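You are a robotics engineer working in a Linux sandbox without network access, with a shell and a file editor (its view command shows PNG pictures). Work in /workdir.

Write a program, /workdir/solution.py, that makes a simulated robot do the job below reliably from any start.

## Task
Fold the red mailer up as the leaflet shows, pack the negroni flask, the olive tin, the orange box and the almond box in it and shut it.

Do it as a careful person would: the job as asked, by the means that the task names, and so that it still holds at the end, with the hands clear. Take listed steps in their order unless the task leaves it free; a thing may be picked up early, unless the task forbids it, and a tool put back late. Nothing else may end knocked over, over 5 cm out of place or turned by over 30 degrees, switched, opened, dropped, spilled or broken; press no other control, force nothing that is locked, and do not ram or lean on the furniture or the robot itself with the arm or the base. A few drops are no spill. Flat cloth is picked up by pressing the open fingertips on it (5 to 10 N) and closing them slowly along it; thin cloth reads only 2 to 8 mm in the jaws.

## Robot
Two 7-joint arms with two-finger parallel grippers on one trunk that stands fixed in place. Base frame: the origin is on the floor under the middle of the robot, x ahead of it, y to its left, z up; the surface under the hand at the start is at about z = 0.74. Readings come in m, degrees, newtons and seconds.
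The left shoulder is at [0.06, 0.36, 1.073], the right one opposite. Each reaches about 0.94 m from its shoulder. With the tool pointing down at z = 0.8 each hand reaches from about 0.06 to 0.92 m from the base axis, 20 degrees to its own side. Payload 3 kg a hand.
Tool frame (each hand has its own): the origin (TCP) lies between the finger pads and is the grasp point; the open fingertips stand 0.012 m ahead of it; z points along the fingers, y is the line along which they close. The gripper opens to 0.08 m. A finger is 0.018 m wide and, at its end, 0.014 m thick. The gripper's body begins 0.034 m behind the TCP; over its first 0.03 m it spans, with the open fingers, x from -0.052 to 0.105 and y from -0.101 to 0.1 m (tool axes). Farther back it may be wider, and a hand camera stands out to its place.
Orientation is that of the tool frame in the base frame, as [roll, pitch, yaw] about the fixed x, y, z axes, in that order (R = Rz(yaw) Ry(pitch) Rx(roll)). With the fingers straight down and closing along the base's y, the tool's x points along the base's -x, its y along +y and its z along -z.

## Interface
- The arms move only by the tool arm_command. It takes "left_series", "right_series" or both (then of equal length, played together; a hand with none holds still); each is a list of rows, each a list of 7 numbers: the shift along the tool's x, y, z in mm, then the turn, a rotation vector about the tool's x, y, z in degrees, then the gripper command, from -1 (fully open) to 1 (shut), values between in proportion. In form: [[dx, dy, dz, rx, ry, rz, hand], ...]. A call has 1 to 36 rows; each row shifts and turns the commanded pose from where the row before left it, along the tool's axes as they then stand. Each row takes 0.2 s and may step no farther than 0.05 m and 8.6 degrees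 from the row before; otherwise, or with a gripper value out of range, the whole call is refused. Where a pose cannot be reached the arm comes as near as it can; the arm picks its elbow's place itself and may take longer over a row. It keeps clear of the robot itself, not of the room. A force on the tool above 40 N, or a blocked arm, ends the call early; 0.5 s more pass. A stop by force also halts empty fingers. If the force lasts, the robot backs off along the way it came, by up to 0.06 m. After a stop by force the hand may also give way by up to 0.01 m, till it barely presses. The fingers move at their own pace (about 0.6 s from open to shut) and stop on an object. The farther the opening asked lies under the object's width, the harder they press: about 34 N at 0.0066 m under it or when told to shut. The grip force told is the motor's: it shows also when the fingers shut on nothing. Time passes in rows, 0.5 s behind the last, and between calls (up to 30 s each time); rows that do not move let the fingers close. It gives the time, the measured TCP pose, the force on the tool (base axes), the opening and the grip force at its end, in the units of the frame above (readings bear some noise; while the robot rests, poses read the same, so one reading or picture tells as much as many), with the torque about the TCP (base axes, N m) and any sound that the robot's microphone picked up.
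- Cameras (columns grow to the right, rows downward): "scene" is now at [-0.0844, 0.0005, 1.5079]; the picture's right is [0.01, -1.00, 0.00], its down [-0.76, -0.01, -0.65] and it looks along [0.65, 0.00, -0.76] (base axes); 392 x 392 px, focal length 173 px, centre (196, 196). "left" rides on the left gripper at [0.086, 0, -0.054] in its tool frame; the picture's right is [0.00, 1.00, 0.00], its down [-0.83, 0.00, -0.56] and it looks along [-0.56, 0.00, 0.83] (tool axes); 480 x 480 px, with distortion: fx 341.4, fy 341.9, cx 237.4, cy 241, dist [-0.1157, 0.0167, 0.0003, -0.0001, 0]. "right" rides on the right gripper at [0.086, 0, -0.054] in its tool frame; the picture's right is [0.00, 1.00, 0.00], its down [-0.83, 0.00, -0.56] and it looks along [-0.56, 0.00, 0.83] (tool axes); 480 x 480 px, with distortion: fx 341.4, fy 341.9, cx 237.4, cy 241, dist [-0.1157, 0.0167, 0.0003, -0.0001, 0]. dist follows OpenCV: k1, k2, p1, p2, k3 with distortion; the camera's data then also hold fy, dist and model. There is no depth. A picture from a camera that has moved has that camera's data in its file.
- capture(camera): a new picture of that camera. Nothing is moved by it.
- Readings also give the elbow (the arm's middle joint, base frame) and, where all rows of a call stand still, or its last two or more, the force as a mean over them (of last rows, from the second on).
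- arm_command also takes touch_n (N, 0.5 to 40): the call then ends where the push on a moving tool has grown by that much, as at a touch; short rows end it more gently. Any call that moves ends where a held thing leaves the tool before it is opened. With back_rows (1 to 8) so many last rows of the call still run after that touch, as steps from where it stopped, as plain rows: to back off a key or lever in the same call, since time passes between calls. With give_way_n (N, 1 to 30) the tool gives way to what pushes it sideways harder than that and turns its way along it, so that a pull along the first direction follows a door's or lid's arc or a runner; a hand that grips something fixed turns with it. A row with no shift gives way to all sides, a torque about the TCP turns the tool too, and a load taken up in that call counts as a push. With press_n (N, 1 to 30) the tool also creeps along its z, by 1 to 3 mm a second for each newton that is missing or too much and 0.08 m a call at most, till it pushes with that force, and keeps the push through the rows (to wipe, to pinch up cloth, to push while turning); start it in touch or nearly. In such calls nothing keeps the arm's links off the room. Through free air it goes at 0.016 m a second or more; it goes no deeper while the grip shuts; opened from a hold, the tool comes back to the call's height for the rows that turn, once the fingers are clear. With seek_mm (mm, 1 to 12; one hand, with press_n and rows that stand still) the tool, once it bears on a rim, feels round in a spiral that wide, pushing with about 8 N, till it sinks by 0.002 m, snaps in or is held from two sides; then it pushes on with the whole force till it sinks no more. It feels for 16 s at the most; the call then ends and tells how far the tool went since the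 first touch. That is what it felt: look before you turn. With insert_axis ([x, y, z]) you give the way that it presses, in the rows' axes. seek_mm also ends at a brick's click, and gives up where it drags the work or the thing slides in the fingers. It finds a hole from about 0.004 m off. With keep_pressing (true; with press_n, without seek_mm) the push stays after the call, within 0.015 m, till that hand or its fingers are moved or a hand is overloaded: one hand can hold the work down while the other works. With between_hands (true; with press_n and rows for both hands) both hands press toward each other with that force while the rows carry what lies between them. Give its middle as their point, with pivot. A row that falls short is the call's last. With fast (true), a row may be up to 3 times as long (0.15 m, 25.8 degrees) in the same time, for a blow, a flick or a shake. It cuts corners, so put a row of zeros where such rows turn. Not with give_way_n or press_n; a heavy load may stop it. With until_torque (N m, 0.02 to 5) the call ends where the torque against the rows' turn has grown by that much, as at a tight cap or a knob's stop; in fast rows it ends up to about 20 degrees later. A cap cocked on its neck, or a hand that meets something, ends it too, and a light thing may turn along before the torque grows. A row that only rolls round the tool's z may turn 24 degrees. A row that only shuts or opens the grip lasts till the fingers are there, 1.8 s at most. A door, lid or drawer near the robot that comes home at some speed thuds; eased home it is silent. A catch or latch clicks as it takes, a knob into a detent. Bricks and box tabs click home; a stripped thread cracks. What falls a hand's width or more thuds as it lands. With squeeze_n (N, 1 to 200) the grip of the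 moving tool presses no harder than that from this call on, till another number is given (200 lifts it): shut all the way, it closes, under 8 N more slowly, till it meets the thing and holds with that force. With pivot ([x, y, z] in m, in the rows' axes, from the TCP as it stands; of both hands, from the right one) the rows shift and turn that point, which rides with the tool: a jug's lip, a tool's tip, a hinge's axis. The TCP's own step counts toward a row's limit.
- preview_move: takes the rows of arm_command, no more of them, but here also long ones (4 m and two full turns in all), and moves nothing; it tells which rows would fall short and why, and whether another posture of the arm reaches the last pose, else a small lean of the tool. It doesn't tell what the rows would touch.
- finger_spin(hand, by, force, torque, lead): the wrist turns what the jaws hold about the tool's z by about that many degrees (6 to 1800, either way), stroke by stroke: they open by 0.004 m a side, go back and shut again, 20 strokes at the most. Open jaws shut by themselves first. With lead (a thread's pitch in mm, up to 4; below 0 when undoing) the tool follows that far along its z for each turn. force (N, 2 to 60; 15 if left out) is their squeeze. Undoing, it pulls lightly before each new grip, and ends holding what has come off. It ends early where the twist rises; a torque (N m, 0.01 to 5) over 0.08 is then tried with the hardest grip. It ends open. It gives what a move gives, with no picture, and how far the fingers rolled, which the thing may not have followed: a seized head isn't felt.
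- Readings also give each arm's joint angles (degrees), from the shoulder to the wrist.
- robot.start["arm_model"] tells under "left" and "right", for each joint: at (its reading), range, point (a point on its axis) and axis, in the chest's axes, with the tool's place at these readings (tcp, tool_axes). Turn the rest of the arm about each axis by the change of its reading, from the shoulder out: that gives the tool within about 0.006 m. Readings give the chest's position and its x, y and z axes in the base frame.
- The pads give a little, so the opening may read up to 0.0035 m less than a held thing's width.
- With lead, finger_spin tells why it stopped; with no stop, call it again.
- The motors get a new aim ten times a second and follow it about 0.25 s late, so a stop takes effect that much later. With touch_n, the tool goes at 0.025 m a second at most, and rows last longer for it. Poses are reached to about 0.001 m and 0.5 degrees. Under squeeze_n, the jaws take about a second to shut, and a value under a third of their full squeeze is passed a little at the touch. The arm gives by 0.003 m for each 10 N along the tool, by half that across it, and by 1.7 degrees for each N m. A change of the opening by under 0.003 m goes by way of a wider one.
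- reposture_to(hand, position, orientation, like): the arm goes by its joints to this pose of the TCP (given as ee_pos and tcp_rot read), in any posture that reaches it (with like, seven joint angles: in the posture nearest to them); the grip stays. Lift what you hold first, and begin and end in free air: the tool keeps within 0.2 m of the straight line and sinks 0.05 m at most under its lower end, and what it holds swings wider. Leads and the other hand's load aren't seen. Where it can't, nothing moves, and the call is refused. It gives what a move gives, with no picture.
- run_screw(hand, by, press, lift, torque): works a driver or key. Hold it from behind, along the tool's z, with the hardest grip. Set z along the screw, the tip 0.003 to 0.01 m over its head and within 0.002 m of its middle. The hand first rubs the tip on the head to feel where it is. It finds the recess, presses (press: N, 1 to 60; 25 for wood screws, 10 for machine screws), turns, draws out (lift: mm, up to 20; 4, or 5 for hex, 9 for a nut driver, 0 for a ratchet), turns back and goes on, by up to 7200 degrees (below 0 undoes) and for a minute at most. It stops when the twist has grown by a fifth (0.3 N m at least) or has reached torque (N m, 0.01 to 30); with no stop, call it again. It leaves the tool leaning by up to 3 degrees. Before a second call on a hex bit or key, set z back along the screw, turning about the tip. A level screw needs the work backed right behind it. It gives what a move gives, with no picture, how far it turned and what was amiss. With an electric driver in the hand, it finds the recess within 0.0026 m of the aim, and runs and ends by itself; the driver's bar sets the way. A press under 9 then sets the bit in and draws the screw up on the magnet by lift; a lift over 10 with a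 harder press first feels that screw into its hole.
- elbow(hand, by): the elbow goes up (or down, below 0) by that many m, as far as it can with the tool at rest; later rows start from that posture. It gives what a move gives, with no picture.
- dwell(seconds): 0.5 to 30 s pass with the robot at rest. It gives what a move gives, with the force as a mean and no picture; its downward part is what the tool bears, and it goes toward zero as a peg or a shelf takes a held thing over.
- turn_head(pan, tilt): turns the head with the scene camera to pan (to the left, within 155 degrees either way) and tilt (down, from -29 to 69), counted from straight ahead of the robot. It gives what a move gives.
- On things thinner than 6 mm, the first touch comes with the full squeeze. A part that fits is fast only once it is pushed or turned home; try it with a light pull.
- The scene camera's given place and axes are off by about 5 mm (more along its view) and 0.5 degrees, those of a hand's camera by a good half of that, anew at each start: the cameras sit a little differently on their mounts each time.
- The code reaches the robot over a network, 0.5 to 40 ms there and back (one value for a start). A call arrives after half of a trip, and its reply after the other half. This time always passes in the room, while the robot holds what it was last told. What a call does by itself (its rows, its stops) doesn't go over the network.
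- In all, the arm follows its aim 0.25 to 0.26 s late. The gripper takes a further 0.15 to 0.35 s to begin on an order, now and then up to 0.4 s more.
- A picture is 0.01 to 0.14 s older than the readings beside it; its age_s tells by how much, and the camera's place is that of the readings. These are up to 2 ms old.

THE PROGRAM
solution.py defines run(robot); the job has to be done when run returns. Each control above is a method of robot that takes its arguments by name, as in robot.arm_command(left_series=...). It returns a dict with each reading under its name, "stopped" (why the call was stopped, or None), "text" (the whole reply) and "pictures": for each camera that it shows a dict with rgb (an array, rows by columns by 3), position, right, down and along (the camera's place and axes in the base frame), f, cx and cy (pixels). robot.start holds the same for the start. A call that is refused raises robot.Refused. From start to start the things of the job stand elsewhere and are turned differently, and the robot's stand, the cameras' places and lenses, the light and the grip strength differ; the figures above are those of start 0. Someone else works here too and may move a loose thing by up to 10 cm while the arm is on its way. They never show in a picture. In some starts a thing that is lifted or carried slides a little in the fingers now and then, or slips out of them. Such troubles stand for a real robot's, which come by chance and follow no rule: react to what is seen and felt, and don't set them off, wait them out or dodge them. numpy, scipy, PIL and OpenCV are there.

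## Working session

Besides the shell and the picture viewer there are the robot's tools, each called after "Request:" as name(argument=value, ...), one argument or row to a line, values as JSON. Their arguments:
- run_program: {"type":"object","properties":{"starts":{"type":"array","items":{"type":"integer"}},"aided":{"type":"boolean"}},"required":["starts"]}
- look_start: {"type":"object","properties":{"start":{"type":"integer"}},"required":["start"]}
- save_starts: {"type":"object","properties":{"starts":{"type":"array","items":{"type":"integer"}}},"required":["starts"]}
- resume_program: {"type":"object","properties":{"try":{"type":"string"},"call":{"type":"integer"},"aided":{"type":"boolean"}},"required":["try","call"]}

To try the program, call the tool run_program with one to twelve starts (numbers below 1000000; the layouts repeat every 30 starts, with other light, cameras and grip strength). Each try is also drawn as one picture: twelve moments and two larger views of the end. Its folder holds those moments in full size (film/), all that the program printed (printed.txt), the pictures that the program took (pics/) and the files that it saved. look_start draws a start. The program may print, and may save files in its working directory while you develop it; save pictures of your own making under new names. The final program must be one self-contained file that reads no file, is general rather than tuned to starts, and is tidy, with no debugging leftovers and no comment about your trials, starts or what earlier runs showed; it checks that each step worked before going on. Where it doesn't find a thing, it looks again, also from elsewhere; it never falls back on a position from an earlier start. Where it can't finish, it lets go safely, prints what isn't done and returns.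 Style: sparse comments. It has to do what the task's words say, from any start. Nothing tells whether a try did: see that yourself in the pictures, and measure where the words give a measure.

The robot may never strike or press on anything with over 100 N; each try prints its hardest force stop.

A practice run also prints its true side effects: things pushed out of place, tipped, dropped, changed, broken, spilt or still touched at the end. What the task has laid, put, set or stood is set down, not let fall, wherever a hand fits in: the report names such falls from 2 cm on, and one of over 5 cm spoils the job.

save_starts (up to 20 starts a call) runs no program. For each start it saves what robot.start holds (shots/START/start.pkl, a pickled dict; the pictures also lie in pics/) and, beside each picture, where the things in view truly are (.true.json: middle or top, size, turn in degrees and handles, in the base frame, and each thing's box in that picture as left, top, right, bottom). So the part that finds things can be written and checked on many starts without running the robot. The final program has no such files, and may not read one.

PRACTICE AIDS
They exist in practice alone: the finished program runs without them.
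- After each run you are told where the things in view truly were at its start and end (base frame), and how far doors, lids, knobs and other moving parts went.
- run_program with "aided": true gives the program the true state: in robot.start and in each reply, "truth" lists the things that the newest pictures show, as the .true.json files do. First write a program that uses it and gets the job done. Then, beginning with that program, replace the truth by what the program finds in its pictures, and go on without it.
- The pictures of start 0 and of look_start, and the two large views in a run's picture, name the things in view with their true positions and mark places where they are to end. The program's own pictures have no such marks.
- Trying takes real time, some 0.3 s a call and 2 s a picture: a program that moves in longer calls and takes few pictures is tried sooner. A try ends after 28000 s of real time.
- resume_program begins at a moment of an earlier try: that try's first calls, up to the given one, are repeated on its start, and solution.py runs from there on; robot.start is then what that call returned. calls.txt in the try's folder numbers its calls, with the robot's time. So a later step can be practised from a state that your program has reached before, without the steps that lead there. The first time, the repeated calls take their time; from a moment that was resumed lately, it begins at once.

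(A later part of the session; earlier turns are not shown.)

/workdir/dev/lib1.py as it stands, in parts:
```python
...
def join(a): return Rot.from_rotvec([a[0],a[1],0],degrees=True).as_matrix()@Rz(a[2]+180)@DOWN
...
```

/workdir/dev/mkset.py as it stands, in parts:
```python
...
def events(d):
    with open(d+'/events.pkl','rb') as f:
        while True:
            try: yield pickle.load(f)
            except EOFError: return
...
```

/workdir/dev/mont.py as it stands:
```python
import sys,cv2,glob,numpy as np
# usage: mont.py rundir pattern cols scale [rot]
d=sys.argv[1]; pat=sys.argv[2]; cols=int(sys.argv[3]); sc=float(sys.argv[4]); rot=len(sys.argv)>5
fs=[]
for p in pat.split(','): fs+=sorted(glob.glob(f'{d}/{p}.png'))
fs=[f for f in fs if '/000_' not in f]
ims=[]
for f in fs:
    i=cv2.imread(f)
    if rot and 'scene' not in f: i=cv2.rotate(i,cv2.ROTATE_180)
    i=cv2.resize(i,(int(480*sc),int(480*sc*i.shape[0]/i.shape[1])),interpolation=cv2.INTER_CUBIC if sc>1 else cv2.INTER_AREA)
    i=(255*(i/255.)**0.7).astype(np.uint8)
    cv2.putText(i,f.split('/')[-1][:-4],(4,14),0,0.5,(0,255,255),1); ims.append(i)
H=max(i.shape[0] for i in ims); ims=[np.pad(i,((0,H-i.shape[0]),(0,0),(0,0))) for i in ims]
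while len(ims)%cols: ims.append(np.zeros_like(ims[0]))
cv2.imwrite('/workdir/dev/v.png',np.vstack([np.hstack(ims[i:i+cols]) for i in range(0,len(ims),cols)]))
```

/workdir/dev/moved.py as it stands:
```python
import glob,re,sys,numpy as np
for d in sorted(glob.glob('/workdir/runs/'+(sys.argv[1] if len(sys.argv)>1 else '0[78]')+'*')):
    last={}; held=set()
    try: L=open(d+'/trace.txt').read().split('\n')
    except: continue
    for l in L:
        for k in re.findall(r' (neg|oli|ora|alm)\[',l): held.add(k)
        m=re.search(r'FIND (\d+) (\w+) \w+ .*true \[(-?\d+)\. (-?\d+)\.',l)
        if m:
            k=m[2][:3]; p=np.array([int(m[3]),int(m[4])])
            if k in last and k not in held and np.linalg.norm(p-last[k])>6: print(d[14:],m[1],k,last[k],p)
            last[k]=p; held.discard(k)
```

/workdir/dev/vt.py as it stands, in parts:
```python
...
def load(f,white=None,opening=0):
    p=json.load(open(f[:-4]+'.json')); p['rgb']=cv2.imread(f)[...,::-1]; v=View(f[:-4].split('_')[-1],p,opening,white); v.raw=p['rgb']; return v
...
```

Request:
run_program(
  starts=[136,138,139,140,141,142,143,144],
  aided=true,
)

```text
start 136: the program ran to its end; ended at 644 s after 383 calls; force stops 0; side effects: none; picture: runs/091_start136/film.png
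truly, at the start (base frame, m): red mailer middle [0.484, -0.066, 0.741], turned -89.0 degrees; negroni flask middle [0.538, 0.268, 0.749], turned 165.0 degrees; red mailer inside top [0.488, -0.066, 0.743], turned -89.0 degrees; olive tin middle [0.625, 0.176, 0.749], turned -91.0 degrees; orange box middle [0.506, -0.338, 0.749], turned -160.0 degrees; almond box middle [0.475, -0.489, 0.75], turned -18.0 degrees; red mailer right inner wall middle [0.486, -0.26, 0.741], turned to 0.0 degrees (shut 90.0, open 0.0); red mailer right wall top middle [0.486, -0.227, 0.741], turned to 0.0 degrees (shut 90.0, open 0.0); red mailer right outer wall middle [0.486, -0.194, 0.741], turned to -0.0 degrees (shut 90.0, open 0.0); red mailer right front ear middle [0.398, -0.188, 0.741], turned to -0.0 degrees (shut 90.0, open 0.0); red mailer left lid wing middle [0.66, 0.044, 0.741], turned to 0.0 degrees (shut 90.0, open 0.0); red mailer left back ear middle [0.57, 0.056, 0.741], turned to 0.0 degrees (shut 90.0, open 0.0); red mailer right back ear middle [0.573, -0.187, 0.741], turned to 0.0 degrees (shut 90.0, open 0.0); red mailer left inner wall middle [0.483, 0.127, 0.741], turned to 0.0 degrees (shut 90.0, open 0.0); red mailer left wall top middle [0.483, 0.094, 0.741], turned to 0.0 degrees (shut 90.0, open 0.0); red mailer left outer wall middle [0.483, 0.062, 0.741], turned to -0.0 degrees (shut 90.0, open 0.0)
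truly, at the end (base frame, m): red mailer left wall top middle [0.578, 0.089, 0.801], turned to 82.6 degrees (shut 90.0, open 0.0); red mailer right wall top middle [0.573, -0.101, 0.801], turned to 81.2 degrees (shut 90.0, open 0.0); red mailer left lid wing middle [0.578, 0.08, 0.776], turned to 93.0 degrees (shut 90.0, open 0.0); red mailer right lid wing middle [0.573, -0.092, 0.776], turned to 93.3 degrees (shut 90.0, open 0.0); red mailer left outer wall middle [0.578, 0.092, 0.771], turned to 89.6 degrees (shut 90.0, open 0.0); red mailer left inner wall middle [0.578, 0.085, 0.772], turned to 96.6 degrees (shut 90.0, open 0.0); red mailer right outer wall middle [0.573, -0.105, 0.771], turned to 89.6 degrees (shut 90.0, open 0.0); red mailer right inner wall middle [0.573, -0.097, 0.773], turned to 98.0 degrees (shut 90.0, open 0.0); red mailer lid middle [0.576, -0.006, 0.798], turned to 91.1 degrees (shut 90.0, open 0.0); red mailer front wall middle [0.516, -0.004, 0.771], turned to 89.1 degrees (shut 90.0, open 0.0); red mailer tuck flap middle [0.519, -0.005, 0.77], turned to 88.4 degrees (shut 90.0, open 0.0); red mailer back wall middle [0.634, -0.008, 0.771], turned to 91.2 degrees (shut 90.0, open 0.0); leaflet middle [0.902, -0.105, 0.873], turned -93.0 degrees
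truly, parts that move: red mailer right inner wall turns from 90 (shut) to 0 (open) degrees: 0 at the start, -0.5 to 107.2 on the way, 98 at the end; red mailer right wall top turns from 90 (shut) to 0 (open) degrees: 0 at the start, -0.7 to 97.9 on the way, 81.2 at the end; red mailer right outer wall turns from 90 (shut) to 0 (open) degrees: -0 at the start, -1.9 to 90.5 on the way, 89.6 at the end; red mailer right front ear turns from 90 (shut) to 0 (open) degrees: -0 at the start, -60.3 to 147.1 on the way, 89.5 at the end; red mailer left lid wing turns from 90 (shut) to 0 (open) degrees: 0 at the start, -12.9 to 172 on the way, 93 at the end; red mailer left back ear turns from 90 (shut) to 0 (open) degrees: 0 at the start, -30.7 to 148.1 on the way, 89.5 at the end; red mailer right back ear turns from 90 (shut) to 0 (open) degrees: 0 at the start, -30.7 to 144.6 on the way, 89.5 at the end; red mailer left inner wall turns from 90 (shut) to 0 (open) degrees: 0 at the start, -1.6 to 109 on the way, 96.6 at the end

start 138: the program ran to its end; ended at 697 s after 438 calls; force stops 0; side effects: none; picture: runs/091_start138/film.png
truly, at the start (base frame, m): red mailer middle [0.525, -0.014, 0.741], turned -118.0 degrees; negroni flask middle [0.436, 0.285, 0.749], turned -116.0 degrees; red mailer inside top [0.529, -0.016, 0.743], turned -118.0 degrees; olive tin middle [0.523, 0.274, 0.749], turned -105.0 degrees; orange box middle [0.414, -0.34, 0.749], turned -151.0 degrees; almond box middle [0.652, -0.284, 0.75], turned -75.0 degrees; red mailer right lid wing middle [0.629, -0.193, 0.741], turned to 0.0 degrees (shut 90.0, open 0.0); red mailer right back ear middle [0.544, -0.162, 0.741], turned to 0.0 degrees (shut 90.0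, open 0.0); red mailer left inner wall middle [0.617, 0.156, 0.741], turned to 0.0 degrees (shut 90.0, open 0.0); red mailer left wall top middle [0.601, 0.128, 0.741], turned to 0.0 degrees (shut 90.0, open 0.0); red mailer right inner wall middle [0.433, -0.184, 0.741], turned to 0.0 degrees (shut 90.0, open 0.0); red mailer right wall top middle [0.449, -0.155, 0.741], turned to 0.0 degrees (shut 90.0, open 0.0); red mailer left front ear middle [0.506, 0.134, 0.741], turned to -0.0 degrees (shut 90.0, open 0.0); red mailer right outer wall middle [0.464, -0.126, 0.741], turned to -0.0 degrees (shut 90.0, open 0.0); red mailer left outer wall middle [0.586, 0.099, 0.741], turned to -0.0 degrees (shut 90.0, open 0.0); red mailer lid middle [0.679, -0.097, 0.741], turned to -0.0 degrees (shut 90.0, open 0.0)
truly, at the end (base frame, m): red mailer right wall top middle [0.574, -0.103, 0.801], turned to 82.0 degrees (shut 90.0, open 0.0); red mailer left wall top middle [0.585, 0.087, 0.801], turned to 81.3 degrees (shut 90.0, open 0.0); red mailer right lid wing middle [0.574, -0.094, 0.776], turned to 92.9 degrees (shut 90.0, open 0.0); red mailer left lid wing middle [0.584, 0.078, 0.776], turned to 92.9 degrees (shut 90.0, open 0.0); red mailer right outer wall middle [0.573, -0.106, 0.771], turned to 89.6 degrees (shut 90.0, open 0.0); red mailer right inner wall middle [0.574, -0.099, 0.772], turned to 97.2 degrees (shut 90.0, open 0.0); red mailer left outer wall middle [0.585, 0.091, 0.771], turned to 89.6 degrees (shut 90.0, open 0.0); red mailer left inner wall middle [0.584, 0.084, 0.773], turned to 97.9 degrees (shut 90.0, open 0.0); red mailer lid middle [0.58, -0.008, 0.798], turned to 91.3 degrees (shut 90.0, open 0.0); red mailer front wall middle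 [0.52, -0.004, 0.771], turned to 89.2 degrees (shut 90.0, open 0.0); red mailer tuck flap middle [0.523, -0.004, 0.77], turned to 88.2 degrees (shut 90.0, open 0.0); red mailer back wall middle [0.637, -0.011, 0.771], turned to 91.0 degrees (shut 90.0, open 0.0); leaflet middle [0.895, 0.032, 0.873], turned -86.0 degrees
truly, parts that move: red mailer right lid wing turns from 90 (shut) to 0 (open) degrees: 0 at the start, -1.3 to 172 on the way, 92.9 at the end; red mailer right back ear turns from 90 (shut) to 0 (open) degrees: 0 at the start, -31.7 to 140.5 on the way, 89.5 at the end; red mailer left inner wall turns from 90 (shut) to 0 (open) degrees: 0 at the start, -1.4 to 109.7 on the way, 97.9 at the end; red mailer left wall top turns from 90 (shut) to 0 (open) degrees: 0 at the start, -1.4 to 98.2 on the way, 81.3 at the end; red mailer right inner wall turns from 90 (shut) to 0 (open) degrees: 0 at the start, -0.3 to 103.4 on the way, 97.2 at the end; red mailer right wall top turns from 90 (shut) to 0 (open) degrees: 0 at the start, -0.4 to 97.4 on the way, 82 at the end; red mailer left front ear turns from 90 (shut) to 0 (open) degrees: -0 at the start, -62 to 149 on the way, 89.5 at the end; red mailer right outer wall turns from 90 (shut) to 0 (open) degrees: -0 at the start, -2 to 90.5 on the way, 89.6 at the end

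start 139: the program ran to its end; ended at 638 s after 380 calls; force stops 0; side effects: none; picture: runs/091_start139/film.png
truly, at the start (base frame, m): red mailer middle [0.624, -0.098, 0.741], turned 138.0 degrees; negroni flask middle [0.548, 0.144, 0.749], turned 168.0 degrees; red mailer inside top [0.621, -0.101, 0.743], turned 138.0 degrees; olive tin middle [0.628, 0.234, 0.749], turned -155.0 degrees; orange box middle [0.727, -0.369, 0.749], turned -159.0 degrees; almond box middle [0.581, -0.451, 0.75], turned 57.0 degrees; red mailer right front ear middle [0.592, 0.048, 0.741], turned to -0.0 degrees (shut 90.0, open 0.0); red mailer left lid wing middle [0.586, -0.302, 0.741], turned to 0.0 degrees (shut 90.0, open 0.0); red mailer left back ear middle [0.655, -0.243, 0.741], turned to 0.0 degrees (shut 90.0, open 0.0); red mailer right wall top middle [0.504, 0.01, 0.741], turned to 0.0 degrees (shut 90.0, open 0.0); red mailer right outer wall middle [0.529, -0.012, 0.741], turned to -0.0 degrees (shut 90.0, open 0.0); red mailer front wall middle [0.683, -0.032, 0.741], turned to 0.0 degrees (shut 90.0, open 0.0); red mailer right inner wall middle [0.48, 0.032, 0.741], turned to 0.0 degrees (shut 90.0, open 0.0); red mailer lid middle [0.506, -0.228, 0.741], turned to -0.0 degrees (shut 90.0, open 0.0); red mailer tuck flap middle [0.451, -0.29, 0.741], turned to -0.0 degrees (shut 90.0, open 0.0); red mailer back wall middle [0.564, -0.163, 0.741], turned to -0.0 degrees (shut 90.0, open 0.0)
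truly, at the end (base frame, m): red mailer left wall top middle [0.603, 0.087, 0.801], turned to 82.1 degrees (shut 90.0, open 0.0); red mailer right wall top middle [0.598, -0.103, 0.801], turned to 81.6 degrees (shut 90.0, open 0.0); red mailer left lid wing middle [0.602, 0.078, 0.776], turned to 92.8 degrees (shut 90.0, open 0.0); red mailer left outer wall middle [0.603, 0.09, 0.771], turned to 89.6 degrees (shut 90.0, open 0.0); red mailer left inner wall middle [0.602, 0.083, 0.772], turned to 97.2 degrees (shut 90.0, open 0.0); red mailer right lid wing middle [0.599, -0.094, 0.776], turned to 92.6 degrees (shut 90.0, open 0.0); red mailer right outer wall middle [0.598, -0.107, 0.771], turned to 89.6 degrees (shut 90.0, open 0.0); red mailer right inner wall middle [0.598, -0.1, 0.772], turned to 97.6 degrees (shut 90.0, open 0.0); red mailer lid middle [0.601, -0.008, 0.798], turned to 91.1 degrees (shut 90.0, open 0.0); red mailer front wall middle [0.541, -0.007, 0.771], turned to 88.9 degrees (shut 90.0, open 0.0); red mailer tuck flap middle [0.544, -0.007, 0.77], turned to 88.4 degrees (shut 90.0, open 0.0); red mailer back wall middle [0.659, -0.009, 0.771], turned to 91.2 degrees (shut 90.0, open 0.0); leaflet middle [0.958, -0.147, 0.873], turned -91.0 degrees
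truly, parts that move: red mailer right front ear turns from 90 (shut) to 0 (open) degrees: -0 at the start, -55.8 to 148.4 on the way, 89.5 at the end; red mailer left lid wing turns from 90 (shut) to 0 (open) degrees: 0 at the start, -0.7 to 172 on the way, 92.8 at the end; red mailer left back ear turns from 90 (shut) to 0 (open) degrees: 0 at the start, -31.2 to 149.4 on the way, 89.5 at the end; red mailer right wall top turns from 90 (shut) to 0 (open) degrees: 0 at the start, -0.5 to 97.6 on the way, 81.6 at the end; red mailer right outer wall turns from 90 (shut) to 0 (open) degrees: -0 at the start, -2 to 90.5 on the way, 89.6 at the end; red mailer front wall turns from 90 (shut) to 0 (open) degrees: 0 at the start, 0 to 154.2 on the way, 88.9 at the end; red mailer right inner wall turns from 90 (shut) to 0 (open) degrees: 0 at the start, -0.3 to 104.2 on the way, 97.6 at the end; red mailer lid turns from 90 (shut) to 0 (open) degrees: -0 at the start, -2.9 to 91.2 on the way, 91.1 at the end

start 140: the program ran to its end; ended at 189 s after 127 calls; force stops 0; side effects: none; picture: runs/091_start140/film.png
truly, at the start (base frame, m): red mailer middle [0.55, 0.012, 0.741], turned -118.0 degrees; negroni flask middle [0.655, 0.39, 0.749], turned -53.0 degrees; red mailer inside top [0.553, 0.01, 0.743], turned -118.0 degrees; olive tin middle [0.744, 0.269, 0.749], turned -104.0 degrees; orange box middle [0.597, -0.293, 0.749], turned -34.0 degrees; almond box middle [0.615, -0.42, 0.75], turned 142.0 degrees; red mailer right inner wall middle [0.46, -0.159, 0.741], turned to 0.0 degrees (shut 90.0, open 0.0); red mailer left inner wall middle [0.64, 0.183, 0.741], turned to 0.0 degrees (shut 90.0, open 0.0); red mailer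 right wall top middle [0.475, -0.131, 0.741], turned to 0.0 degrees (shut 90.0, open 0.0); red mailer left wall top middle [0.625, 0.154, 0.741], turned to 0.0 degrees (shut 90.0, open 0.0); red mailer right back ear middle [0.571, -0.136, 0.741], turned to 0.0 degrees (shut 90.0, open 0.0); red mailer left front ear middle [0.529, 0.16, 0.741], turned to -0.0 degrees (shut 90.0, open 0.0); red mailer right outer wall middle [0.49, -0.101, 0.741], turned to -0.0 degrees (shut 90.0, open 0.0); red mailer left outer wall middle [0.609, 0.125, 0.741], turned to -0.0 degrees (shut 90.0, open 0.0); red mailer right lid wing middle [0.656, -0.166, 0.741], turned to 0.0 degrees (shut 90.0, open 0.0); red mailer left back ear middle [0.683, 0.079, 0.741], turned to 0.0 degrees (shut 90.0, open 0.0)
truly, at the end (base frame, m): red mailer middle [0.433, -0.042, 0.742], turned -179.0 degrees; negroni flask middle [0.532, 0.455, 0.749], turned 0.0 degrees; red mailer inside top [0.433, -0.046, 0.743], turned -179.0 degrees; olive tin middle [0.668, 0.456, 0.749], turned 0.0 degrees; orange box middle [0.663, -0.454, 0.749], turned 0.0 degrees; almond box middle [0.542, -0.455, 0.75], turned 180.0 degrees; red mailer front wall middle [0.431, 0.019, 0.771], turned to 86.2 degrees (shut 90.0, open 0.0); red mailer left front ear middle [0.549, 0.035, 0.769], turned to -30.7 degrees (shut 90.0, open 0.0); red mailer right front ear middle [0.314, 0.03, 0.769], turned to -30.0 degrees (shut 90.0, open 0.0); red mailer left outer wall middle [0.561, -0.039, 0.742], turned to -0.0 degrees (shut 90.0, open 0.0); red mailer left wall top middle [0.594, -0.038, 0.742], turned to 0.3 degrees (shut 90.0, open 0.0); red mailer back wall middle [0.435, -0.13, 0.742], turned to 0.0 degrees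 (shut 90.0, open 0.0); red mailer right outer wall middle [0.305, -0.044, 0.741], turned to -0.4 degrees (shut 90.0, open 0.0); red mailer lid middle [0.437, -0.217, 0.742], turned to -0.0 degrees (shut 90.0, open 0.0); red mailer left lid wing middle [0.545, -0.216, 0.742], turned to 0.1 degrees (shut 90.0, open 0.0); red mailer left inner wall middle [0.626, -0.037, 0.742], turned to -0.0 degrees (shut 90.0, open 0.0)
truly, parts that move: red mailer right inner wall turns from 90 (shut) to 0 (open) degrees: 0 at the start, 0 to 0 on the way, -0 at the end; red mailer left inner wall turns from 90 (shut) to 0 (open) degrees: 0 at the start, 0 to 0 on the way, -0 at the end; red mailer right wall top turns from 90 (shut) to 0 (open) degrees: 0 at the start, 0 to 0.4 on the way, 0.3 at the end; red mailer left wall top turns from 90 (shut) to 0 (open) degrees: 0 at the start, 0 to 0.3 on the way, 0.3 at the end; red mailer right back ear turns from 90 (shut) to 0 (open) degrees: 0 at the start, 0 to 0.1 on the way, 0.1 at the end; red mailer left front ear turns from 90 (shut) to 0 (open) degrees: -0 at the start, -62 to 0.1 on the way, -30.7 at the end; red mailer right outer wall turns from 90 (shut) to 0 (open) degrees: -0 at the start, -0.4 to -0 on the way, -0.4 at the end; red mailer left outer wall turns from 90 (shut) to 0 (open) degrees: -0 at the start, -0 to -0 on the way, -0 at the end
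FAILED fold the front wall the front wall doesn't stay up

start 141: the program ran to its end; ended at 649 s after 396 calls; force stops 0; side effects: none; picture: runs/091_start141/film.png
truly, at the start (base frame, m): red mailer middle [0.565, -0.113, 0.741], turned -109.0 degrees; negroni flask middle [0.532, 0.224, 0.749], turned 40.0 degrees; red mailer inside top [0.568, -0.115, 0.743], turned -109.0 degrees; olive tin middle [0.709, 0.163, 0.749], turned -68.0 degrees; orange box middle [0.777, -0.347, 0.749], turned 61.0 degrees; almond box middle [0.589, -0.538, 0.75], turned 15.0 degrees; red mailer left front ear middle [0.521, 0.029, 0.741], turned to -0.0 degrees (shut 90.0, open 0.0); red mailer left outer wall middle [0.606, 0.008, 0.741], turned to -0.0 degrees (shut 90.0, open 0.0); red mailer left wall top middle [0.617, 0.039, 0.741], turned to 0.0 degrees (shut 90.0, open 0.0); red mailer front wall middle [0.481, -0.085, 0.741], turned to 0.0 degrees (shut 90.0, open 0.0); red mailer left inner wall middle [0.627, 0.069, 0.741], turned to 0.0 degrees (shut 90.0, open 0.0); red mailer right inner wall middle [0.502, -0.296, 0.741], turned to 0.0 degrees (shut 90.0, open 0.0); red mailer right wall top middle [0.512, -0.266, 0.741], turned to 0.0 degrees (shut 90.0, open 0.0); red mailer right outer wall middle [0.523, -0.235, 0.741], turned to -0.0 degrees (shut 90.0, open 0.0); red mailer right back ear middle [0.608, -0.256, 0.741], turned to 0.0 degrees (shut 90.0, open 0.0); red mailer left back ear middle [0.686, -0.027, 0.741], turned to 0.0 degrees (shut 90.0, open 0.0)
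truly, at the end (base frame, m): red mailer right wall top middle [0.587, -0.103, 0.801], turned to 81.0 degrees (shut 90.0, open 0.0); red mailer left wall top middle [0.599, 0.087, 0.801], turned to 82.3 degrees (shut 90.0, open 0.0); red mailer right front ear middle [0.552, -0.1, 0.771], turned to 89.5 degrees (shut 90.0, open 0.0); red mailer left front ear middle [0.565, 0.089, 0.771], turned to 89.5 degrees (shut 90.0, open 0.0); red mailer right lid wing middle [0.588, -0.093, 0.776], turned to 93.1 degrees (shut 90.0, open 0.0); red mailer left lid wing middle [0.599, 0.078, 0.776], turned to 93.2 degrees (shut 90.0, open 0.0); red mailer right outer wall middle [0.586, -0.106, 0.771], turned to 89.6 degrees (shut 90.0, open 0.0); red mailer right inner wall middle [0.587, -0.099, 0.773], turned to 98.2 degrees (shut 90.0, open 0.0); red mailer left outer wall middle [0.599, 0.091, 0.771], turned to 89.6 degrees (shut 90.0, open 0.0); red mailer left inner wall middle [0.599, 0.083, 0.772], turned to 97.0 degrees (shut 90.0, open 0.0); red mailer lid middle [0.594, -0.008, 0.798], turned to 91.4 degrees (shut 90.0, open 0.0); red mailer front wall middle [0.532, -0.004, 0.771], turned to 86.8 degrees (shut 90.0, open 0.0); red mailer tuck flap middle [0.537, -0.004, 0.77], turned to 88.1 degrees (shut 90.0, open 0.0); red mailer back wall middle [0.651, -0.012, 0.771], turned to 90.9 degrees (shut 90.0, open 0.0)
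truly, parts that move: red mailer left front ear turns from 90 (shut) to 0 (open) degrees: -0 at the start, -62.6 to 148.7 on the way, 89.5 at the end; red mailer left outer wall turns from 90 (shut) to 0 (open) degrees: -0 at the start, -2.1 to 90.4 on the way, 89.6 at the end; red mailer left wall top turns from 90 (shut) to 0 (open) degrees: 0 at the start, -1.6 to 98.4 on the way, 82.3 at the end; red mailer front wall turns from 90 (shut) to 0 (open) degrees: 0 at the start, 0 to 156.2 on the way, 86.8 at the end; red mailer left inner wall turns from 90 (shut) to 0 (open) degrees: 0 at the start, -1.6 to 109.1 on the way, 97 at the end; red mailer right inner wall turns from 90 (shut) to 0 (open) degrees: 0 at the start, -0.6 to 105.5 on the way, 98.2 at the end; red mailer right wall top turns from 90 (shut) to 0 (open) degrees: 0 at the start, -0.8 to 98 on the way, 81 at the end; red mailer right outer wall turns from 90 (shut) to 0 (open) degrees: -0 at the start, -1.8 to 90.5 on the way, 89.6 at the end

start 142: the program ran to its end; ended at 629 s after 393 calls; force stops 0; side effects: none; picture: runs/091_start142/film.png
truly, at the start (base frame, m): red mailer middle [0.557, -0.022, 0.741], turned -168.0 degrees; negroni flask middle [0.416, 0.327, 0.749], turned 128.0 degrees; red mailer inside top [0.558, -0.026, 0.743], turned -168.0 degrees; olive tin middle [0.64, 0.282, 0.749], turned -6.0 degrees; orange box middle [0.397, -0.211, 0.749], turned 54.0 degrees; almond box middle [0.386, -0.331, 0.75], turned 0.0 degrees; red mailer tuck flap middle [0.612, -0.275, 0.741], turned to -0.0 degrees (shut 90.0, open 0.0); red mailer lid middle [0.594, -0.193, 0.741], turned to -0.0 degrees (shut 90.0, open 0.0); red mailer right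 lid wing middle [0.488, -0.218, 0.741], turned to 0.0 degrees (shut 90.0, open 0.0); red mailer left lid wing middle [0.701, -0.171, 0.741], turned to 0.0 degrees (shut 90.0, open 0.0); red mailer back wall middle [0.576, -0.109, 0.741], turned to -0.0 degrees (shut 90.0, open 0.0); red mailer front wall middle [0.538, 0.064, 0.741], turned to 0.0 degrees (shut 90.0, open 0.0); red mailer right back ear middle [0.457, -0.133, 0.741], turned to 0.0 degrees (shut 90.0, open 0.0); red mailer left back ear middle [0.694, -0.081, 0.741], turned to 0.0 degrees (shut 90.0, open 0.0); red mailer right front ear middle [0.42, 0.038, 0.741], turned to -0.0 degrees (shut 90.0, open 0.0); red mailer left front ear middle [0.657, 0.089, 0.741], turned to -0.0 degrees (shut 90.0, open 0.0)
truly, at the end (base frame, m): red mailer left wall top middle [0.583, 0.086, 0.801], turned to 81.3 degrees (shut 90.0, open 0.0); red mailer right wall top middle [0.588, -0.104, 0.801], turned to 80.4 degrees (shut 90.0, open 0.0); red mailer left lid wing middle [0.584, 0.077, 0.776], turned to 93.0 degrees (shut 90.0, open 0.0); red mailer right lid wing middle [0.588, -0.095, 0.776], turned to 92.9 degrees (shut 90.0, open 0.0); red mailer left outer wall middle [0.583, 0.089, 0.771], turned to 89.6 degrees (shut 90.0, open 0.0); red mailer left inner wall middle [0.583, 0.082, 0.773], turned to 97.9 degrees (shut 90.0, open 0.0); red mailer right outer wall middle [0.588, -0.108, 0.771], turned to 89.6 degrees (shut 90.0, open 0.0); red mailer right inner wall middle [0.588, -0.101, 0.773], turned to 98.8 degrees (shut 90.0, open 0.0); red mailer lid middle [0.586, -0.009, 0.798], turned to 91.4 degrees (shut 90.0, open 0.0); red mailer front wall middle [0.526, -0.011, 0.771], turned to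 89.2 degrees (shut 90.0, open 0.0); red mailer tuck flap middle [0.529, -0.011, 0.77], turned to 88.1 degrees (shut 90.0, open 0.0); red mailer back wall middle [0.644, -0.008, 0.771], turned to 90.9 degrees (shut 90.0, open 0.0); leaflet middle [0.903, -0.028, 0.873], turned -90.0 degrees
truly, parts that move: red mailer tuck flap turns from 90 (shut) to 0 (open) degrees: -0 at the start, -0 to 117.7 on the way, 88.1 at the end; red mailer lid turns from 90 (shut) to 0 (open) degrees: -0 at the start, -3.7 to 91.4 on the way, 91.4 at the end; red mailer right lid wing turns from 90 (shut) to 0 (open) degrees: 0 at the start, 0 to 172 on the way, 92.9 at the end; red mailer left lid wing turns from 90 (shut) to 0 (open) degrees: 0 at the start, -14.7 to 172 on the way, 93 at the end; red mailer back wall turns from 90 (shut) to 0 (open) degrees: -0 at the start, -0.2 to 149 on the way, 90.9 at the end; red mailer front wall turns from 90 (shut) to 0 (open) degrees: 0 at the start, 0 to 156.3 on the way, 89.2 at the end; red mailer right back ear turns from 90 (shut) to 0 (open) degrees: 0 at the start, -27.9 to 139.8 on the way, 89.5 at the end; red mailer left back ear turns from 90 (shut) to 0 (open) degrees: 0 at the start, -27.9 to 148.9 on the way, 89.5 at the end

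start 143: the program ran to its end; ended at 669 s after 408 calls; force stops 0; side effects: none; picture: runs/091_start143/film.png
truly, at the start (base frame, m): red mailer middle [0.539, -0.025, 0.741], turned -79.0 degrees; negroni flask middle [0.499, 0.277, 0.749], turned -122.0 degrees; red mailer inside top [0.543, -0.024, 0.743], turned -79.0 degrees; olive tin middle [0.609, 0.222, 0.749], turned -24.0 degrees; orange box middle [0.834, -0.36, 0.749], turned -87.0 degrees; almond box middle [0.754, -0.286, 0.75], turned 92.0 degrees; red mailer right inner wall middle [0.577, -0.215, 0.741], turned to 0.0 degrees (shut 90.0, open 0.0); red mailer left inner wall middle [0.501, 0.164, 0.741], turned to 0.0 degrees (shut 90.0, open 0.0); red mailer right wall top middle [0.571, -0.183, 0.741], turned to 0.0 degrees (shut 90.0, open 0.0); red mailer left wall top middle [0.508, 0.133, 0.741], turned to 0.0 degrees (shut 90.0, open 0.0); red mailer left back ear middle [0.601, 0.111, 0.741], turned to 0.0 degrees (shut 90.0, open 0.0); red mailer left outer wall middle [0.514, 0.1, 0.741], turned to -0.0 degrees (shut 90.0, open 0.0); red mailer right outer wall middle [0.564, -0.151, 0.741], turned to -0.0 degrees (shut 90.0, open 0.0); red mailer right front ear middle [0.478, -0.161, 0.741], turned to -0.0 degrees (shut 90.0, open 0.0); red mailer left lid wing middle [0.691, 0.116, 0.741], turned to 0.0 degrees (shut 90.0, open 0.0); red mailer right back ear middle [0.649, -0.127, 0.741], turned to 0.0 degrees (shut 90.0, open 0.0)
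truly, at the end (base frame, m): red mailer left wall top middle [0.603, 0.085, 0.801], turned to 81.8 degrees (shut 90.0, open 0.0); red mailer right wall top middle [0.598, -0.105, 0.801], turned to 81.9 degrees (shut 90.0, open 0.0); red mailer left lid wing middle [0.603, 0.076, 0.776], turned to 93.0 degrees (shut 90.0, open 0.0); red mailer left outer wall middle [0.603, 0.088, 0.771], turned to 89.6 degrees (shut 90.0, open 0.0); red mailer left inner wall middle [0.603, 0.081, 0.772], turned to 97.4 degrees (shut 90.0, open 0.0); red mailer right lid wing middle [0.599, -0.096, 0.776], turned to 93.4 degrees (shut 90.0, open 0.0); red mailer right outer wall middle [0.598, -0.109, 0.771], turned to 89.6 degrees (shut 90.0, open 0.0); red mailer right inner wall middle [0.598, -0.101, 0.772], turned to 97.3 degrees (shut 90.0, open 0.0); red mailer lid middle [0.601, -0.01, 0.798], turned to 91.2 degrees (shut 90.0, open 0.0); red mailer front wall middle [0.541, -0.009, 0.771], turned to 89.1 degrees (shut 90.0, open 0.0); red mailer tuck flap middle [0.544, -0.009, 0.77], turned to 88.3 degrees (shut 90.0, open 0.0); red mailer back wall middle [0.659, -0.011, 0.771], turned to 91.1 degrees (shut 90.0, open 0.0); leaflet middle [0.942, -0.054, 0.873], turned -86.0 degrees
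truly, parts that move: red mailer right inner wall turns from 90 (shut) to 0 (open) degrees: 0 at the start, -0.2 to 104.5 on the way, 97.3 at the end; red mailer left inner wall turns from 90 (shut) to 0 (open) degrees: 0 at the start, -1.5 to 103.3 on the way, 97.4 at the end; red mailer right wall top turns from 90 (shut) to 0 (open) degrees: 0 at the start, -0.3 to 97.8 on the way, 81.9 at the end; red mailer left wall top turns from 90 (shut) to 0 (open) degrees: 0 at the start, -1.5 to 98.1 on the way, 81.8 at the end; red mailer left back ear turns from 90 (shut) to 0 (open) degrees: 0 at the start, -32.4 to 146.1 on the way, 89.5 at the end; red mailer left outer wall turns from 90 (shut) to 0 (open) degrees: -0 at the start, -1.8 to 90.4 on the way, 89.6 at the end; red mailer right outer wall turns from 90 (shut) to 0 (open) degrees: -0 at the start, -1.9 to 90.6 on the way, 89.6 at the end; red mailer right front ear turns from 90 (shut) to 0 (open) degrees: -0 at the start, -60.2 to 147.9 on the way, 89.5 at the end

start 144: the program ran to its end; ended at 639 s after 385 calls; force stops 0; side effects: none; picture: runs/091_start144/film.png
truly, at the start (base frame, m): red mailer middle [0.545, -0.141, 0.741], turned -107.0 degrees; negroni flask middle [0.567, 0.25, 0.749], turned 8.0 degrees; red mailer inside top [0.549, -0.142, 0.743], turned -107.0 degrees; olive tin middle [0.719, 0.113, 0.749], turned -53.0 degrees; orange box middle [0.533, -0.511, 0.749], turned -49.0 degrees; almond box middle [0.647, -0.423, 0.75], turned 121.0 degrees; red mailer right inner wall middle [0.49, -0.326, 0.741], turned to 0.0 degrees (shut 90.0, open 0.0); red mailer right wall top middle [0.499, -0.295, 0.741], turned to 0.0 degrees (shut 90.0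, open 0.0); red mailer left inner wall middle [0.6, 0.044, 0.741], turned to 0.0 degrees (shut 90.0, open 0.0); red mailer left wall top middle [0.591, 0.013, 0.741], turned to 0.0 degrees (shut 90.0, open 0.0); red mailer right front ear middle [0.427, -0.232, 0.741], turned to -0.0 degrees (shut 90.0, open 0.0); red mailer right outer wall middle [0.509, -0.264, 0.741], turned to -0.0 degrees (shut 90.0, open 0.0); red mailer left back ear middle [0.663, -0.05, 0.741], turned to 0.0 degrees (shut 90.0, open 0.0); red mailer left outer wall middle [0.582, -0.018, 0.741], turned to -0.0 degrees (shut 90.0, open 0.0); red mailer left lid wing middle [0.745, -0.087, 0.741], turned to 0.0 degrees (shut 90.0, open 0.0); red mailer right back ear middle [0.594, -0.282, 0.741], turned to 0.0 degrees (shut 90.0, open 0.0)
truly, at the end (base frame, m): red mailer left wall top middle [0.604, 0.087, 0.801], turned to 81.1 degrees (shut 90.0, open 0.0); red mailer right wall top middle [0.594, -0.103, 0.801], turned to 80.1 degrees (shut 90.0, open 0.0); red mailer left lid wing middle [0.604, 0.078, 0.776], turned to 92.2 degrees (shut 90.0, open 0.0); red mailer left outer wall middle [0.604, 0.09, 0.771], turned to 89.6 degrees (shut 90.0, open 0.0); red mailer left inner wall middle [0.604, 0.083, 0.773], turned to 98.1 degrees (shut 90.0, open 0.0); red mailer right lid wing middle [0.594, -0.094, 0.776], turned to 92.5 degrees (shut 90.0, open 0.0); red mailer right outer wall middle [0.593, -0.107, 0.771], turned to 89.6 degrees (shut 90.0, open 0.0); red mailer right inner wall middle [0.594, -0.1, 0.773], turned to 99.1 degrees (shut 90.0, open 0.0); red mailer lid middle [0.599, -0.008, 0.798], turned to 91.2 degrees (shut 90.0, open 0.0); red mailer front wall middle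 [0.539, -0.005, 0.771], turned to 89.2 degrees (shut 90.0, open 0.0); red mailer tuck flap middle [0.542, -0.005, 0.77], turned to 88.3 degrees (shut 90.0, open 0.0); red mailer back wall middle [0.657, -0.012, 0.771], turned to 91.1 degrees (shut 90.0, open 0.0)
truly, parts that move: red mailer right inner wall turns from 90 (shut) to 0 (open) degrees: 0 at the start, -0.2 to 110 on the way, 99.1 at the end; red mailer right wall top turns from 90 (shut) to 0 (open) degrees: 0 at the start, -0.2 to 92.1 on the way, 80.1 at the end; red mailer left inner wall turns from 90 (shut) to 0 (open) degrees: 0 at the start, -1.5 to 104 on the way, 98.1 at the end; red mailer left wall top turns from 90 (shut) to 0 (open) degrees: 0 at the start, -1.4 to 98.1 on the way, 81.1 at the end; red mailer right front ear turns from 90 (shut) to 0 (open) degrees: -0 at the start, -59.1 to 149.7 on the way, 89.5 at the end; red mailer right outer wall turns from 90 (shut) to 0 (open) degrees: -0 at the start, -1.7 to 90.5 on the way, 89.6 at the end; red mailer left back ear turns from 90 (shut) to 0 (open) degrees: 0 at the start, -32.5 to 153.8 on the way, 89.5 at the end; red mailer left outer wall turns from 90 (shut) to 0 (open) degrees: -0 at the start, -2.5 to 90.4 on the way, 89.6 at the end
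```

```bash
cd /workdir; sed -n '/STEP 3/,$p' runs/091_start140/trace.txt | cut -c1-150; python3 dev/moved.py 091; for r in runs/091*; do echo $r $(grep -c seat_tabs $r/trace.txt) $(grep -c squeeze_side $r/trace.txt) $(grep -c 'FIND.*None' $r/trace.txt) $(grep -c STOP $r/trace.txt) $(grep -c drag $r/trace.txt) $(grep FIT $r/trace.txt | sed 's/.*q=0\.\([0-9]*\).*/\1/' | tr '\n' ' '); done; ls runs/091_start140/pics | tail -6
```

```text
== STEP 3 fold the front wall call 104 real 197s robot 144s
105 fold_front:985 L[79 -139 60]F[0 -1 -1]w0 R[-10 40 60]F[0 -1 0]w80 box[-1 0 1]-0t0 
106 hold_flat:965<fold_front:986 R[-13 15 14]F[0 1 0]w80 box[-1 0 1]-0t0 
107 hold_flat:966<fold_front:986 R[-11 15 8]F[1 0 0]w80 box[-1 0 0]-0t0 
108 hold_flat:967<fold_front:986 R[-11 15 8]F[4 3 12]w80 box[-1 -1 0]-0t0 
109 hold_flat:968<fold_front:986 R[-11 15 8]F[5 1 18]w80 box[-1 -1 0]-0t0 
110 fold_front:987 L[77 -121 -20]F[1 -5 1]w0 R[-11 15 8]F[6 3 20]w80 box[-1 0 0]-0t0 
111 fold_front:988 L[70 -43 43]F[-2 -2 1]w0 R[-12 16 8]F[3 3 17]w80 box[-3 0 0]-0t0 fw=120 
112 fold_front:989 L[70 -23 24]F[5 -7 18]w0 R[-12 16 7]F[1 3 17]w80 box[-3 0 0]-0t0 fw=151 lfe=-40 rfe=-40 
113 fold_front:990 L[70 -21 20]F[2 -3 9]w0 R[-13 16 8]F[1 3 17]w80 box[-3 0 0]-0t0 fw=156 lfe=-62 rfe=-60 
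114 fold_front:991 L[69 -86 45]F[0 0 0]w0 R[-13 16 8]F[1 3 18]w80 box[-3 0 0]-0t0 fw=86 lfe=-31 rfe=-30 
115 ease_off:972<fold_front:992 R[-12 16 12]F[-1 0 0]w80 box[-3 0 1]-0t0 
116 ease_off:973<fold_front:992 R[-12 15 33]F[-1 0 0]w80 box[-3 0 1]-0t0 
117 fold_front:993 L[78 -110 99]F[0 0 0]w36 R[-62 200 188]F[0 0 0]w0 box[-3 0 1]-0t0 
118 fold_front:994 L[-26 -62 130]F[0 0 0]w36 box[-7 16 1]+1t0 
 FIT 120 q=0.69 err[-0.8 -0.9]-0.4 {'front': 64} 
== FAILED the front wall doesn't stay up
124 let_go:1339 L[452 35 130]F[-1 0 0]w56 box[433 -42 1]-179t0 
125 let_go:1341 L[451 36 219]F[0 1 0]w56 box[433 -42 1]-179t0 
126 let_go:1339 R[489 -226 188]F[0 0 0]w20 box[433 -42 1]-179t0 
127 let_go:1341 R[489 -226 280]F[0 0 -1]w20 box[433 -42 1]-179t0 
091_start138 20 ora [ 414 -340] [ 507 -374]
091_start141 33 neg [532 224] [586 250]
091_start142 289 oli [413 454] [381 371]
runs/091_start136 4 2 0 0 0 84 99 97 98 97 98 86 83 78 77 87 85 95 91 87 88 87
runs/091_start138 4 4 0 1 0 80 99 94 98 97 99 87 82 70 81 79 81 86 89 68 83 77
runs/091_start139 4 4 0 1 0 53 98 92 89 96 94 87 89 85 86 87 89 93 78 78 80
runs/091_start140 0 0 0 0 0 75 99 93 96 89 92 90 69
runs/091_start141 4 2 0 1 0 60 96 88 78 96 97 96 84 78 85 74 87 87 84 78 76 86
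runs/091_start142 4 2 0 0 0 53 98 95 98 88 78 67 82 77 78 89 88 83 88 88
runs/091_start143 4 2 0 0 0 72 99 96 96 95 93 86 89 82 84 78 84 83 87 88 86 90 85
runs/091_start144 4 4 0 0 0 91 97 85 85 92 96 95 93 82 79 79 79 88 92 86 84 78
145_scene.json
145_scene.png
146_left.json
146_left.png
147_right.json
147_right.png
```

```bash
cd /workdir && grep -h STOP runs/091*/trace.txt | cut -c1-220; python3 - <<'EOF'
import glob,pickle,numpy as np
for f in sorted(glob.glob('runs/091*/events.pkl')):
    out=[]
    with open(f,'rb') as h:
        while True:
            try: e=pickle.load(h)
            except EOFError: break
            if e['kind']=='held':
                t=e['truth'].get(e['name']); p,R=e['pose']
                if t:
                    d=(np.array(t['centre'])*1000-[0,0,740]-p)@R
                    out.append(f"{e['name'][:2]}{d[0]:.0f},{d[2]:.0f},t{t['tilt']}")
                else: out.append('-')
    print(f[14:17],' '.join(out))
EOF
python3 dev/mont.py runs/091_start140 'pics/14[34]*' 2 1; ls runs/091_start140/pics | tail -12
```

```text
349 bring:834<bring:1432 R[250 1 36]F[-1 1 0]w0 box[-1 -1 0]+0t0 STOP stopped in row 7 (right hand): the held thing left the tool; the commanded pose is now the
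218 roll_inner_wall:1168 L[-84 -5 28]F[-2 0 -1]w25 box[3 -1 1]-1t0 liw=58 STOP stopped in row 9 (left hand): the held thing left the tool; the commanded pose is now the 
239 roll_inner_wall:1169 R[123 82 129]F[0 0 0]w0 box[-2 -2 0]-1t0 liw=57 STOP stopped in row 4 (left hand): the held thing left the tool; the commanded pose is now the 
136 or2,-1,t0 or1,-1,t0 ne-1,-1,t0 ne-1,-1,t0 ol-2,-1,t0 ol-2,-1,t1 ne-4,-1,t0 ne-4,-0,t0 ne-4,-1,t0 or0,1,t1 or-0,2,t0 or-0,2,t0 ol-2,-1,t0 ol-2,-1,t0 ol-2,-1,t0 al-3,-2,t0 al-2,-1,t1 al-3,-2,t1
138 or-2,-1,t0 or-2,-1,t0 al0,-1,t0 al-0,-1,t0 ne-3,-0,t0 ne-4,0,t0 ol-2,-1,t0 ol-2,-1,t0 ne-2,-3,t0 ne-2,-3,t0 ne-2,-2,t0 or-2,-1,t0 or-2,-1,t0 or-2,-1,t0 ol0,-1,t0 ol1,-0,t0 ol0,-0,t0 al-2,-1,t0 al0,-1,t0 al-0,-1,t0 al-0,-1,t0
139 or-1,0,t0 or-1,-1,t0 ol1,-0,t0 ol1,0,t1 ne-1,1,t0 ne-1,1,t0 ne-4,1,t0 ne-5,0,t1 ne-4,0,t1 or3,-2,t0 or2,-2,t0 or2,-2,t0 ol-1,4,t0 ol-1,4,t0 ol-1,3,t0 al-2,-1,t0 al-2,-0,t1 al-2,-0,t1
140 al0,-3,t0 al-0,-2,t0 ne3,-0,t0 ne3,-1,t0 or-0,-2,t0 or0,-2,t0 ol-3,-0,t0 ol-3,-1,t0
141 or-5,0,t0 or-5,0,t0 ne4,-2,t0 ne4,-2,t0 ol1,-0,t0 ol0,-1,t0 ne4,-2,t0 ne4,-3,t0 ne4,-3,t0 or1,-0,t0 or1,-1,t0 or2,-0,t0 ol1,-1,t0 ol1,-1,t1 ol0,-1,t0 al-0,-1,t0 al-0,-2,t0 al0,-1,t1
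142 al-1,-1,t0 al-1,-1,t0 ne-2,0,t0 ne-2,-1,t0 ol-2,-1,t0 ol-2,-1,t0 or-2,1,t0 or-2,0,t0 ne-2,-0,t0 ne-2,-1,t0 ne-2,0,t0 or-0,1,t0 or-1,1,t1 or-0,0,t1 ol-1,0,t0 ol-1,0,t0 ol-1,0,t0 al-1,-2,t0 al-1,-1,t0 al-1,-1,t0
143 or-3,1,t0 or-4,2,t0 al-2,-3,t0 al-2,-3,t0 ne-4,-1,t0 ne-5,-1,t0 ol0,-2,t0 ol0,-2,t0 ne-4,-0,t0 ne-3,-0,t0 ne-3,-0,t0 or-1,-1,t0 or-1,-0,t0 or0,-0,t0 ol-1,-0,t0 ol-0,-1,t1 ol0,-1,t1 al1,-2,t0 al1,-1,t0 al1,-1,t0
144 al0,-0,t0 al-1,-0,t0 ne4,-1,t0 ne5,-0,t0 ol0,1,t0 ol-0,1,t0 ne3,1,t0 ne2,1,t1 ne3,1,t1 or-1,-1,t0 or-1,-1,t0 or-0,-1,t1 ol0,-3,t0 ol1,-3,t0 ol-0,-3,t0 al-0,0,t0 al0,0,t1 al0,1,t1
125_scene.json
125_scene.png
143_left.json
143_left.png
144_right.json
144_right.png
145_scene.json
145_scene.png
146_left.json
146_left.png
147_right.json
147_right.png
```

```bash
cd /workdir && grep -n -B4 -A14 "STOP" runs/091_start138/trace.txt | cut -c1-170; grep -B6 -A6 STOP runs/091_start139/trace.txt | cut -c1-140
```

```text
315-344 pick:825 R[655 -454 9]F[0 0 0]w72 box[586 -11 0]-90t0 
316-345 pick:826 R[654 -454 9]F[0 0 -1]w43 box[586 -11 0]-90t0 alm[-2 0 -1]t0 
317-346 pick:827 R[654 -454 9]F[0 0 0]w43 box[586 -11 0]-90t0 alm[-2 0 -1]t0 
318-347 bring:834<bring:1432 R[656 -453 36]F[1 -1 -1]w43 box[586 -11 0]-90t0 alm[-2 0 -1]t0 
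319:349 bring:834<bring:1432 R[250 1 36]F[-1 1 0]w0 box[-1 -1 0]+0t0 STOP stopped in row 7 (right hand): the held thing left the tool; the commanded pose is now the
320-350 rise:776<pack_one:1242 R[250 0 99]F[0 1 -1]w0 box[-1 -1 0]+0t0 
321-351 pack_one:1243 R[249 -39 115]F[-1 0 0]w0 box[-1 -1 0]+0t0 
322-352 look_over_table:718 L[521 299 366]F[0 0 1]w0 R[521 -300 367]F[0 0 0]w0 box[586 -11 0]-90t0 
323- FIND 354 almond box [605. -310. 0.] true [604. -309. 10.] 179.0 t0
324-355 rise:776<pick:810 R[521 -299 367]F[1 0 0]w0 box[586 -11 0]-90t0 
325-356 pick:814 R[603 -310 114]F[1 0 0]w72 box[586 -11 0]-90t0 
326- FIND 357 almond box [603. -309. 179.] true [604. -309. 10.] 179.0 t0
327-358 pick:824 R[602 -309 35]F[0 0 1]w72 box[586 -11 0]-90t0 
328-359 pick:825 R[604 -308 10]F[-1 0 -1]w72 box[586 -11 0]-90t0 
329-360 pick:826 R[604 -309 9]F[1 0 0]w43 box[586 -11 0]-90t0 alm[0 0 -1]t0 
330-361 pick:827 R[604 -309 9]F[0 0 1]w43 box[586 -11 0]-90t0 alm[0 0 -1]t0 
331-362 bring:834<bring:1432 R[602 -309 36]F[0 1 0]w43 box[586 -11 0]-90t0 alm[0 0 -1]t0 
332-364 bring:834<bring:1432 R[250 1 36]F[0 1 0]w43 box[-1 -1 0]+0t0 alm[0 0 -1]t0 
333-366 bring:834<bring:1432 R[35 6 83]F[0 1 0]w43 box[-1 -1 0]+0t0 alm[0 0 -1]t0 
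212 roll_inner_wall:1158 L[-93 -5 65]F[-1 -1 1]w54 box[-2 1 1]-0t0 lwt=80 
213 roll_inner_wall:1159 L[-77 -6 48]F[-2 1 2]w50 box[-3 1 0]-0t0 lwt=93 
214 roll_inner_wall:1162 R[58 -59 32]F[1 1 -1]w3 box[-2 0 2]-0t1 
215 roll_inner_wall:1163 R[58 -59 32]F[-1 0 0]w40 box[-2 1 0]-0t0 
216 roll_inner_wall:1165 R[122 134 127]F[1 0 0]w0 box[0 1 0]-0t0 liw=7 lwt=97 
217 roll_inner_wall:1167 R[122 78 126]F[0 0 0]w0 box[-1 -1 1]-1t0 rlw=4 
218 roll_inner_wall:1168 L[-84 -5 28]F[-2 0 -1]w25 box[3 -1 1]-1t0 liw=58 STOP stopped in row 9 (left hand): the held thing left the tool; t
219 roll_inner_wall:1168 L[-89 -5 23]F[1 -1 2]w25 box[-1 -2 0]-2t0 liw=61 
220 roll_inner_wall:1169 R[123 82 129]F[-1 -1 0]w0 box[-1 -2 0]-2t0 
221 squeeze_side:1182 L[-94 -4 24]F[1 0 2]w18 box[-4 1 1]-0t0 liw=88 lwt=79 
222 squeeze_side:1185 L[-95 -5 22]F[1 0 0]w20 box[-5 2 0]-0t0 
223 squeeze_side:1182 L[-96 -5 22]F[-2 0 2]w9 box[-1 3 1]+1t0 liw=109 lwt=71 
224 roll_inner_wall:1171 L[-95 -5 22]F[1 -2 6]w9 R[200 112 129]F[0 1 0]w0 box[0 2 1]+1t0 rlw=-1 
```

View /workdir/dev/v.png

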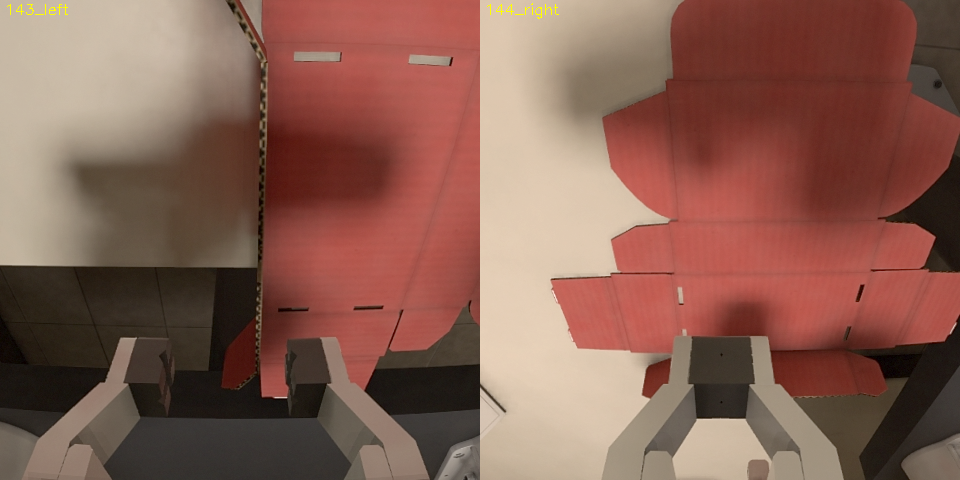

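```bash
cd /workdir && cat dev/mkset.py | head -40; python3 - <<'EOF'
import glob,pickle,json,numpy as np,cv2
ims=[]
for run in ('091_start136','091_start141','091_start143'):
    f=f'runs/{run}/events.pkl'; idx={}
    for j in glob.glob(f'runs/{run}/pics/*.json'):
        if 'true' in j or 'scene' in j: continue
        d=json.load(open(j)); idx[tuple(np.round(d['position'],4))]=j[:-5]+'.png'
    row=[]
    with open(f,'rb') as h:
        while True:
            try: e=pickle.load(h)
            except EOFError: break
            if e['kind']=='packed':
                k=tuple(np.round(e['views'][0][1],4)); row.append(cv2.resize(cv2.imread(idx[k]),(360,360),interpolation=cv2.INTER_AREA))
    ims.append(np.hstack(row))
cv2.imwrite('dev/v.png',np.vstack(ims))
EOF
```

```text
# collects (picture, white, mount, opening, hidden, true poses) from all recorded runs
exec(open('/workdir/dev/vt.py').read().split("if __name__")[0])
import pickle,os
def events(d):
    with open(d+'/events.pkl','rb') as f:
        while True:
            try: yield pickle.load(f)
            except EOFError: return
def pics(d):
    return {tuple(np.round(json.load(open(f))['position'],6)):f[:-5]+'.png' for f in sorted(glob.glob(d+'/pics/*.json')) if 'true' not in f and 'scene' not in f}
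if __name__=='__main__':
    out={}
    for d in sorted(glob.glob('/workdir/runs/067_*')):
        n=int(d.split('start')[1]); T,tp=truth(n); fs=sorted(glob.glob(d+'/pics/*.png'))[3:]; V=loadall(fs)
        for f,v in zip(fs,V): out[f]=dict(white=v.white,mount=np.zeros(6),opening=0,hidden=mailer_solids(tp,{}),true={k:np.array([*np.array(T[k]['centre'][:2])*1000,T[k]['yaw']]) for k in THINGS if k in T})
    for d in sorted(glob.glob('/workdir/runs/0[789]*')+glob.glob('/workdir/runs/1*')):
        if not os.path.exists(d+'/events.pkl'): continue
        P=pics(d)
        for e in events(d):
            if e['kind']!='find' or not e['truth']: continue
            for hand,key,opening,white,mount in e['views']:
                f=P.get(tuple(np.round(key,6)))
                if f and f not in out: out[f]=dict(white=white,mount=mount,opening=opening,hidden=e['a'][0],true={k:np.array([*np.array(t['centre'][:2])*1000,t['yaw']]) for k,t in e['truth'].items() if k in THINGS and t['centre'][2]<0.7515 and t['tilt']<3})
    pickle.dump(out,open('/workdir/dev/set.pkl','wb')); print(len(out))
```

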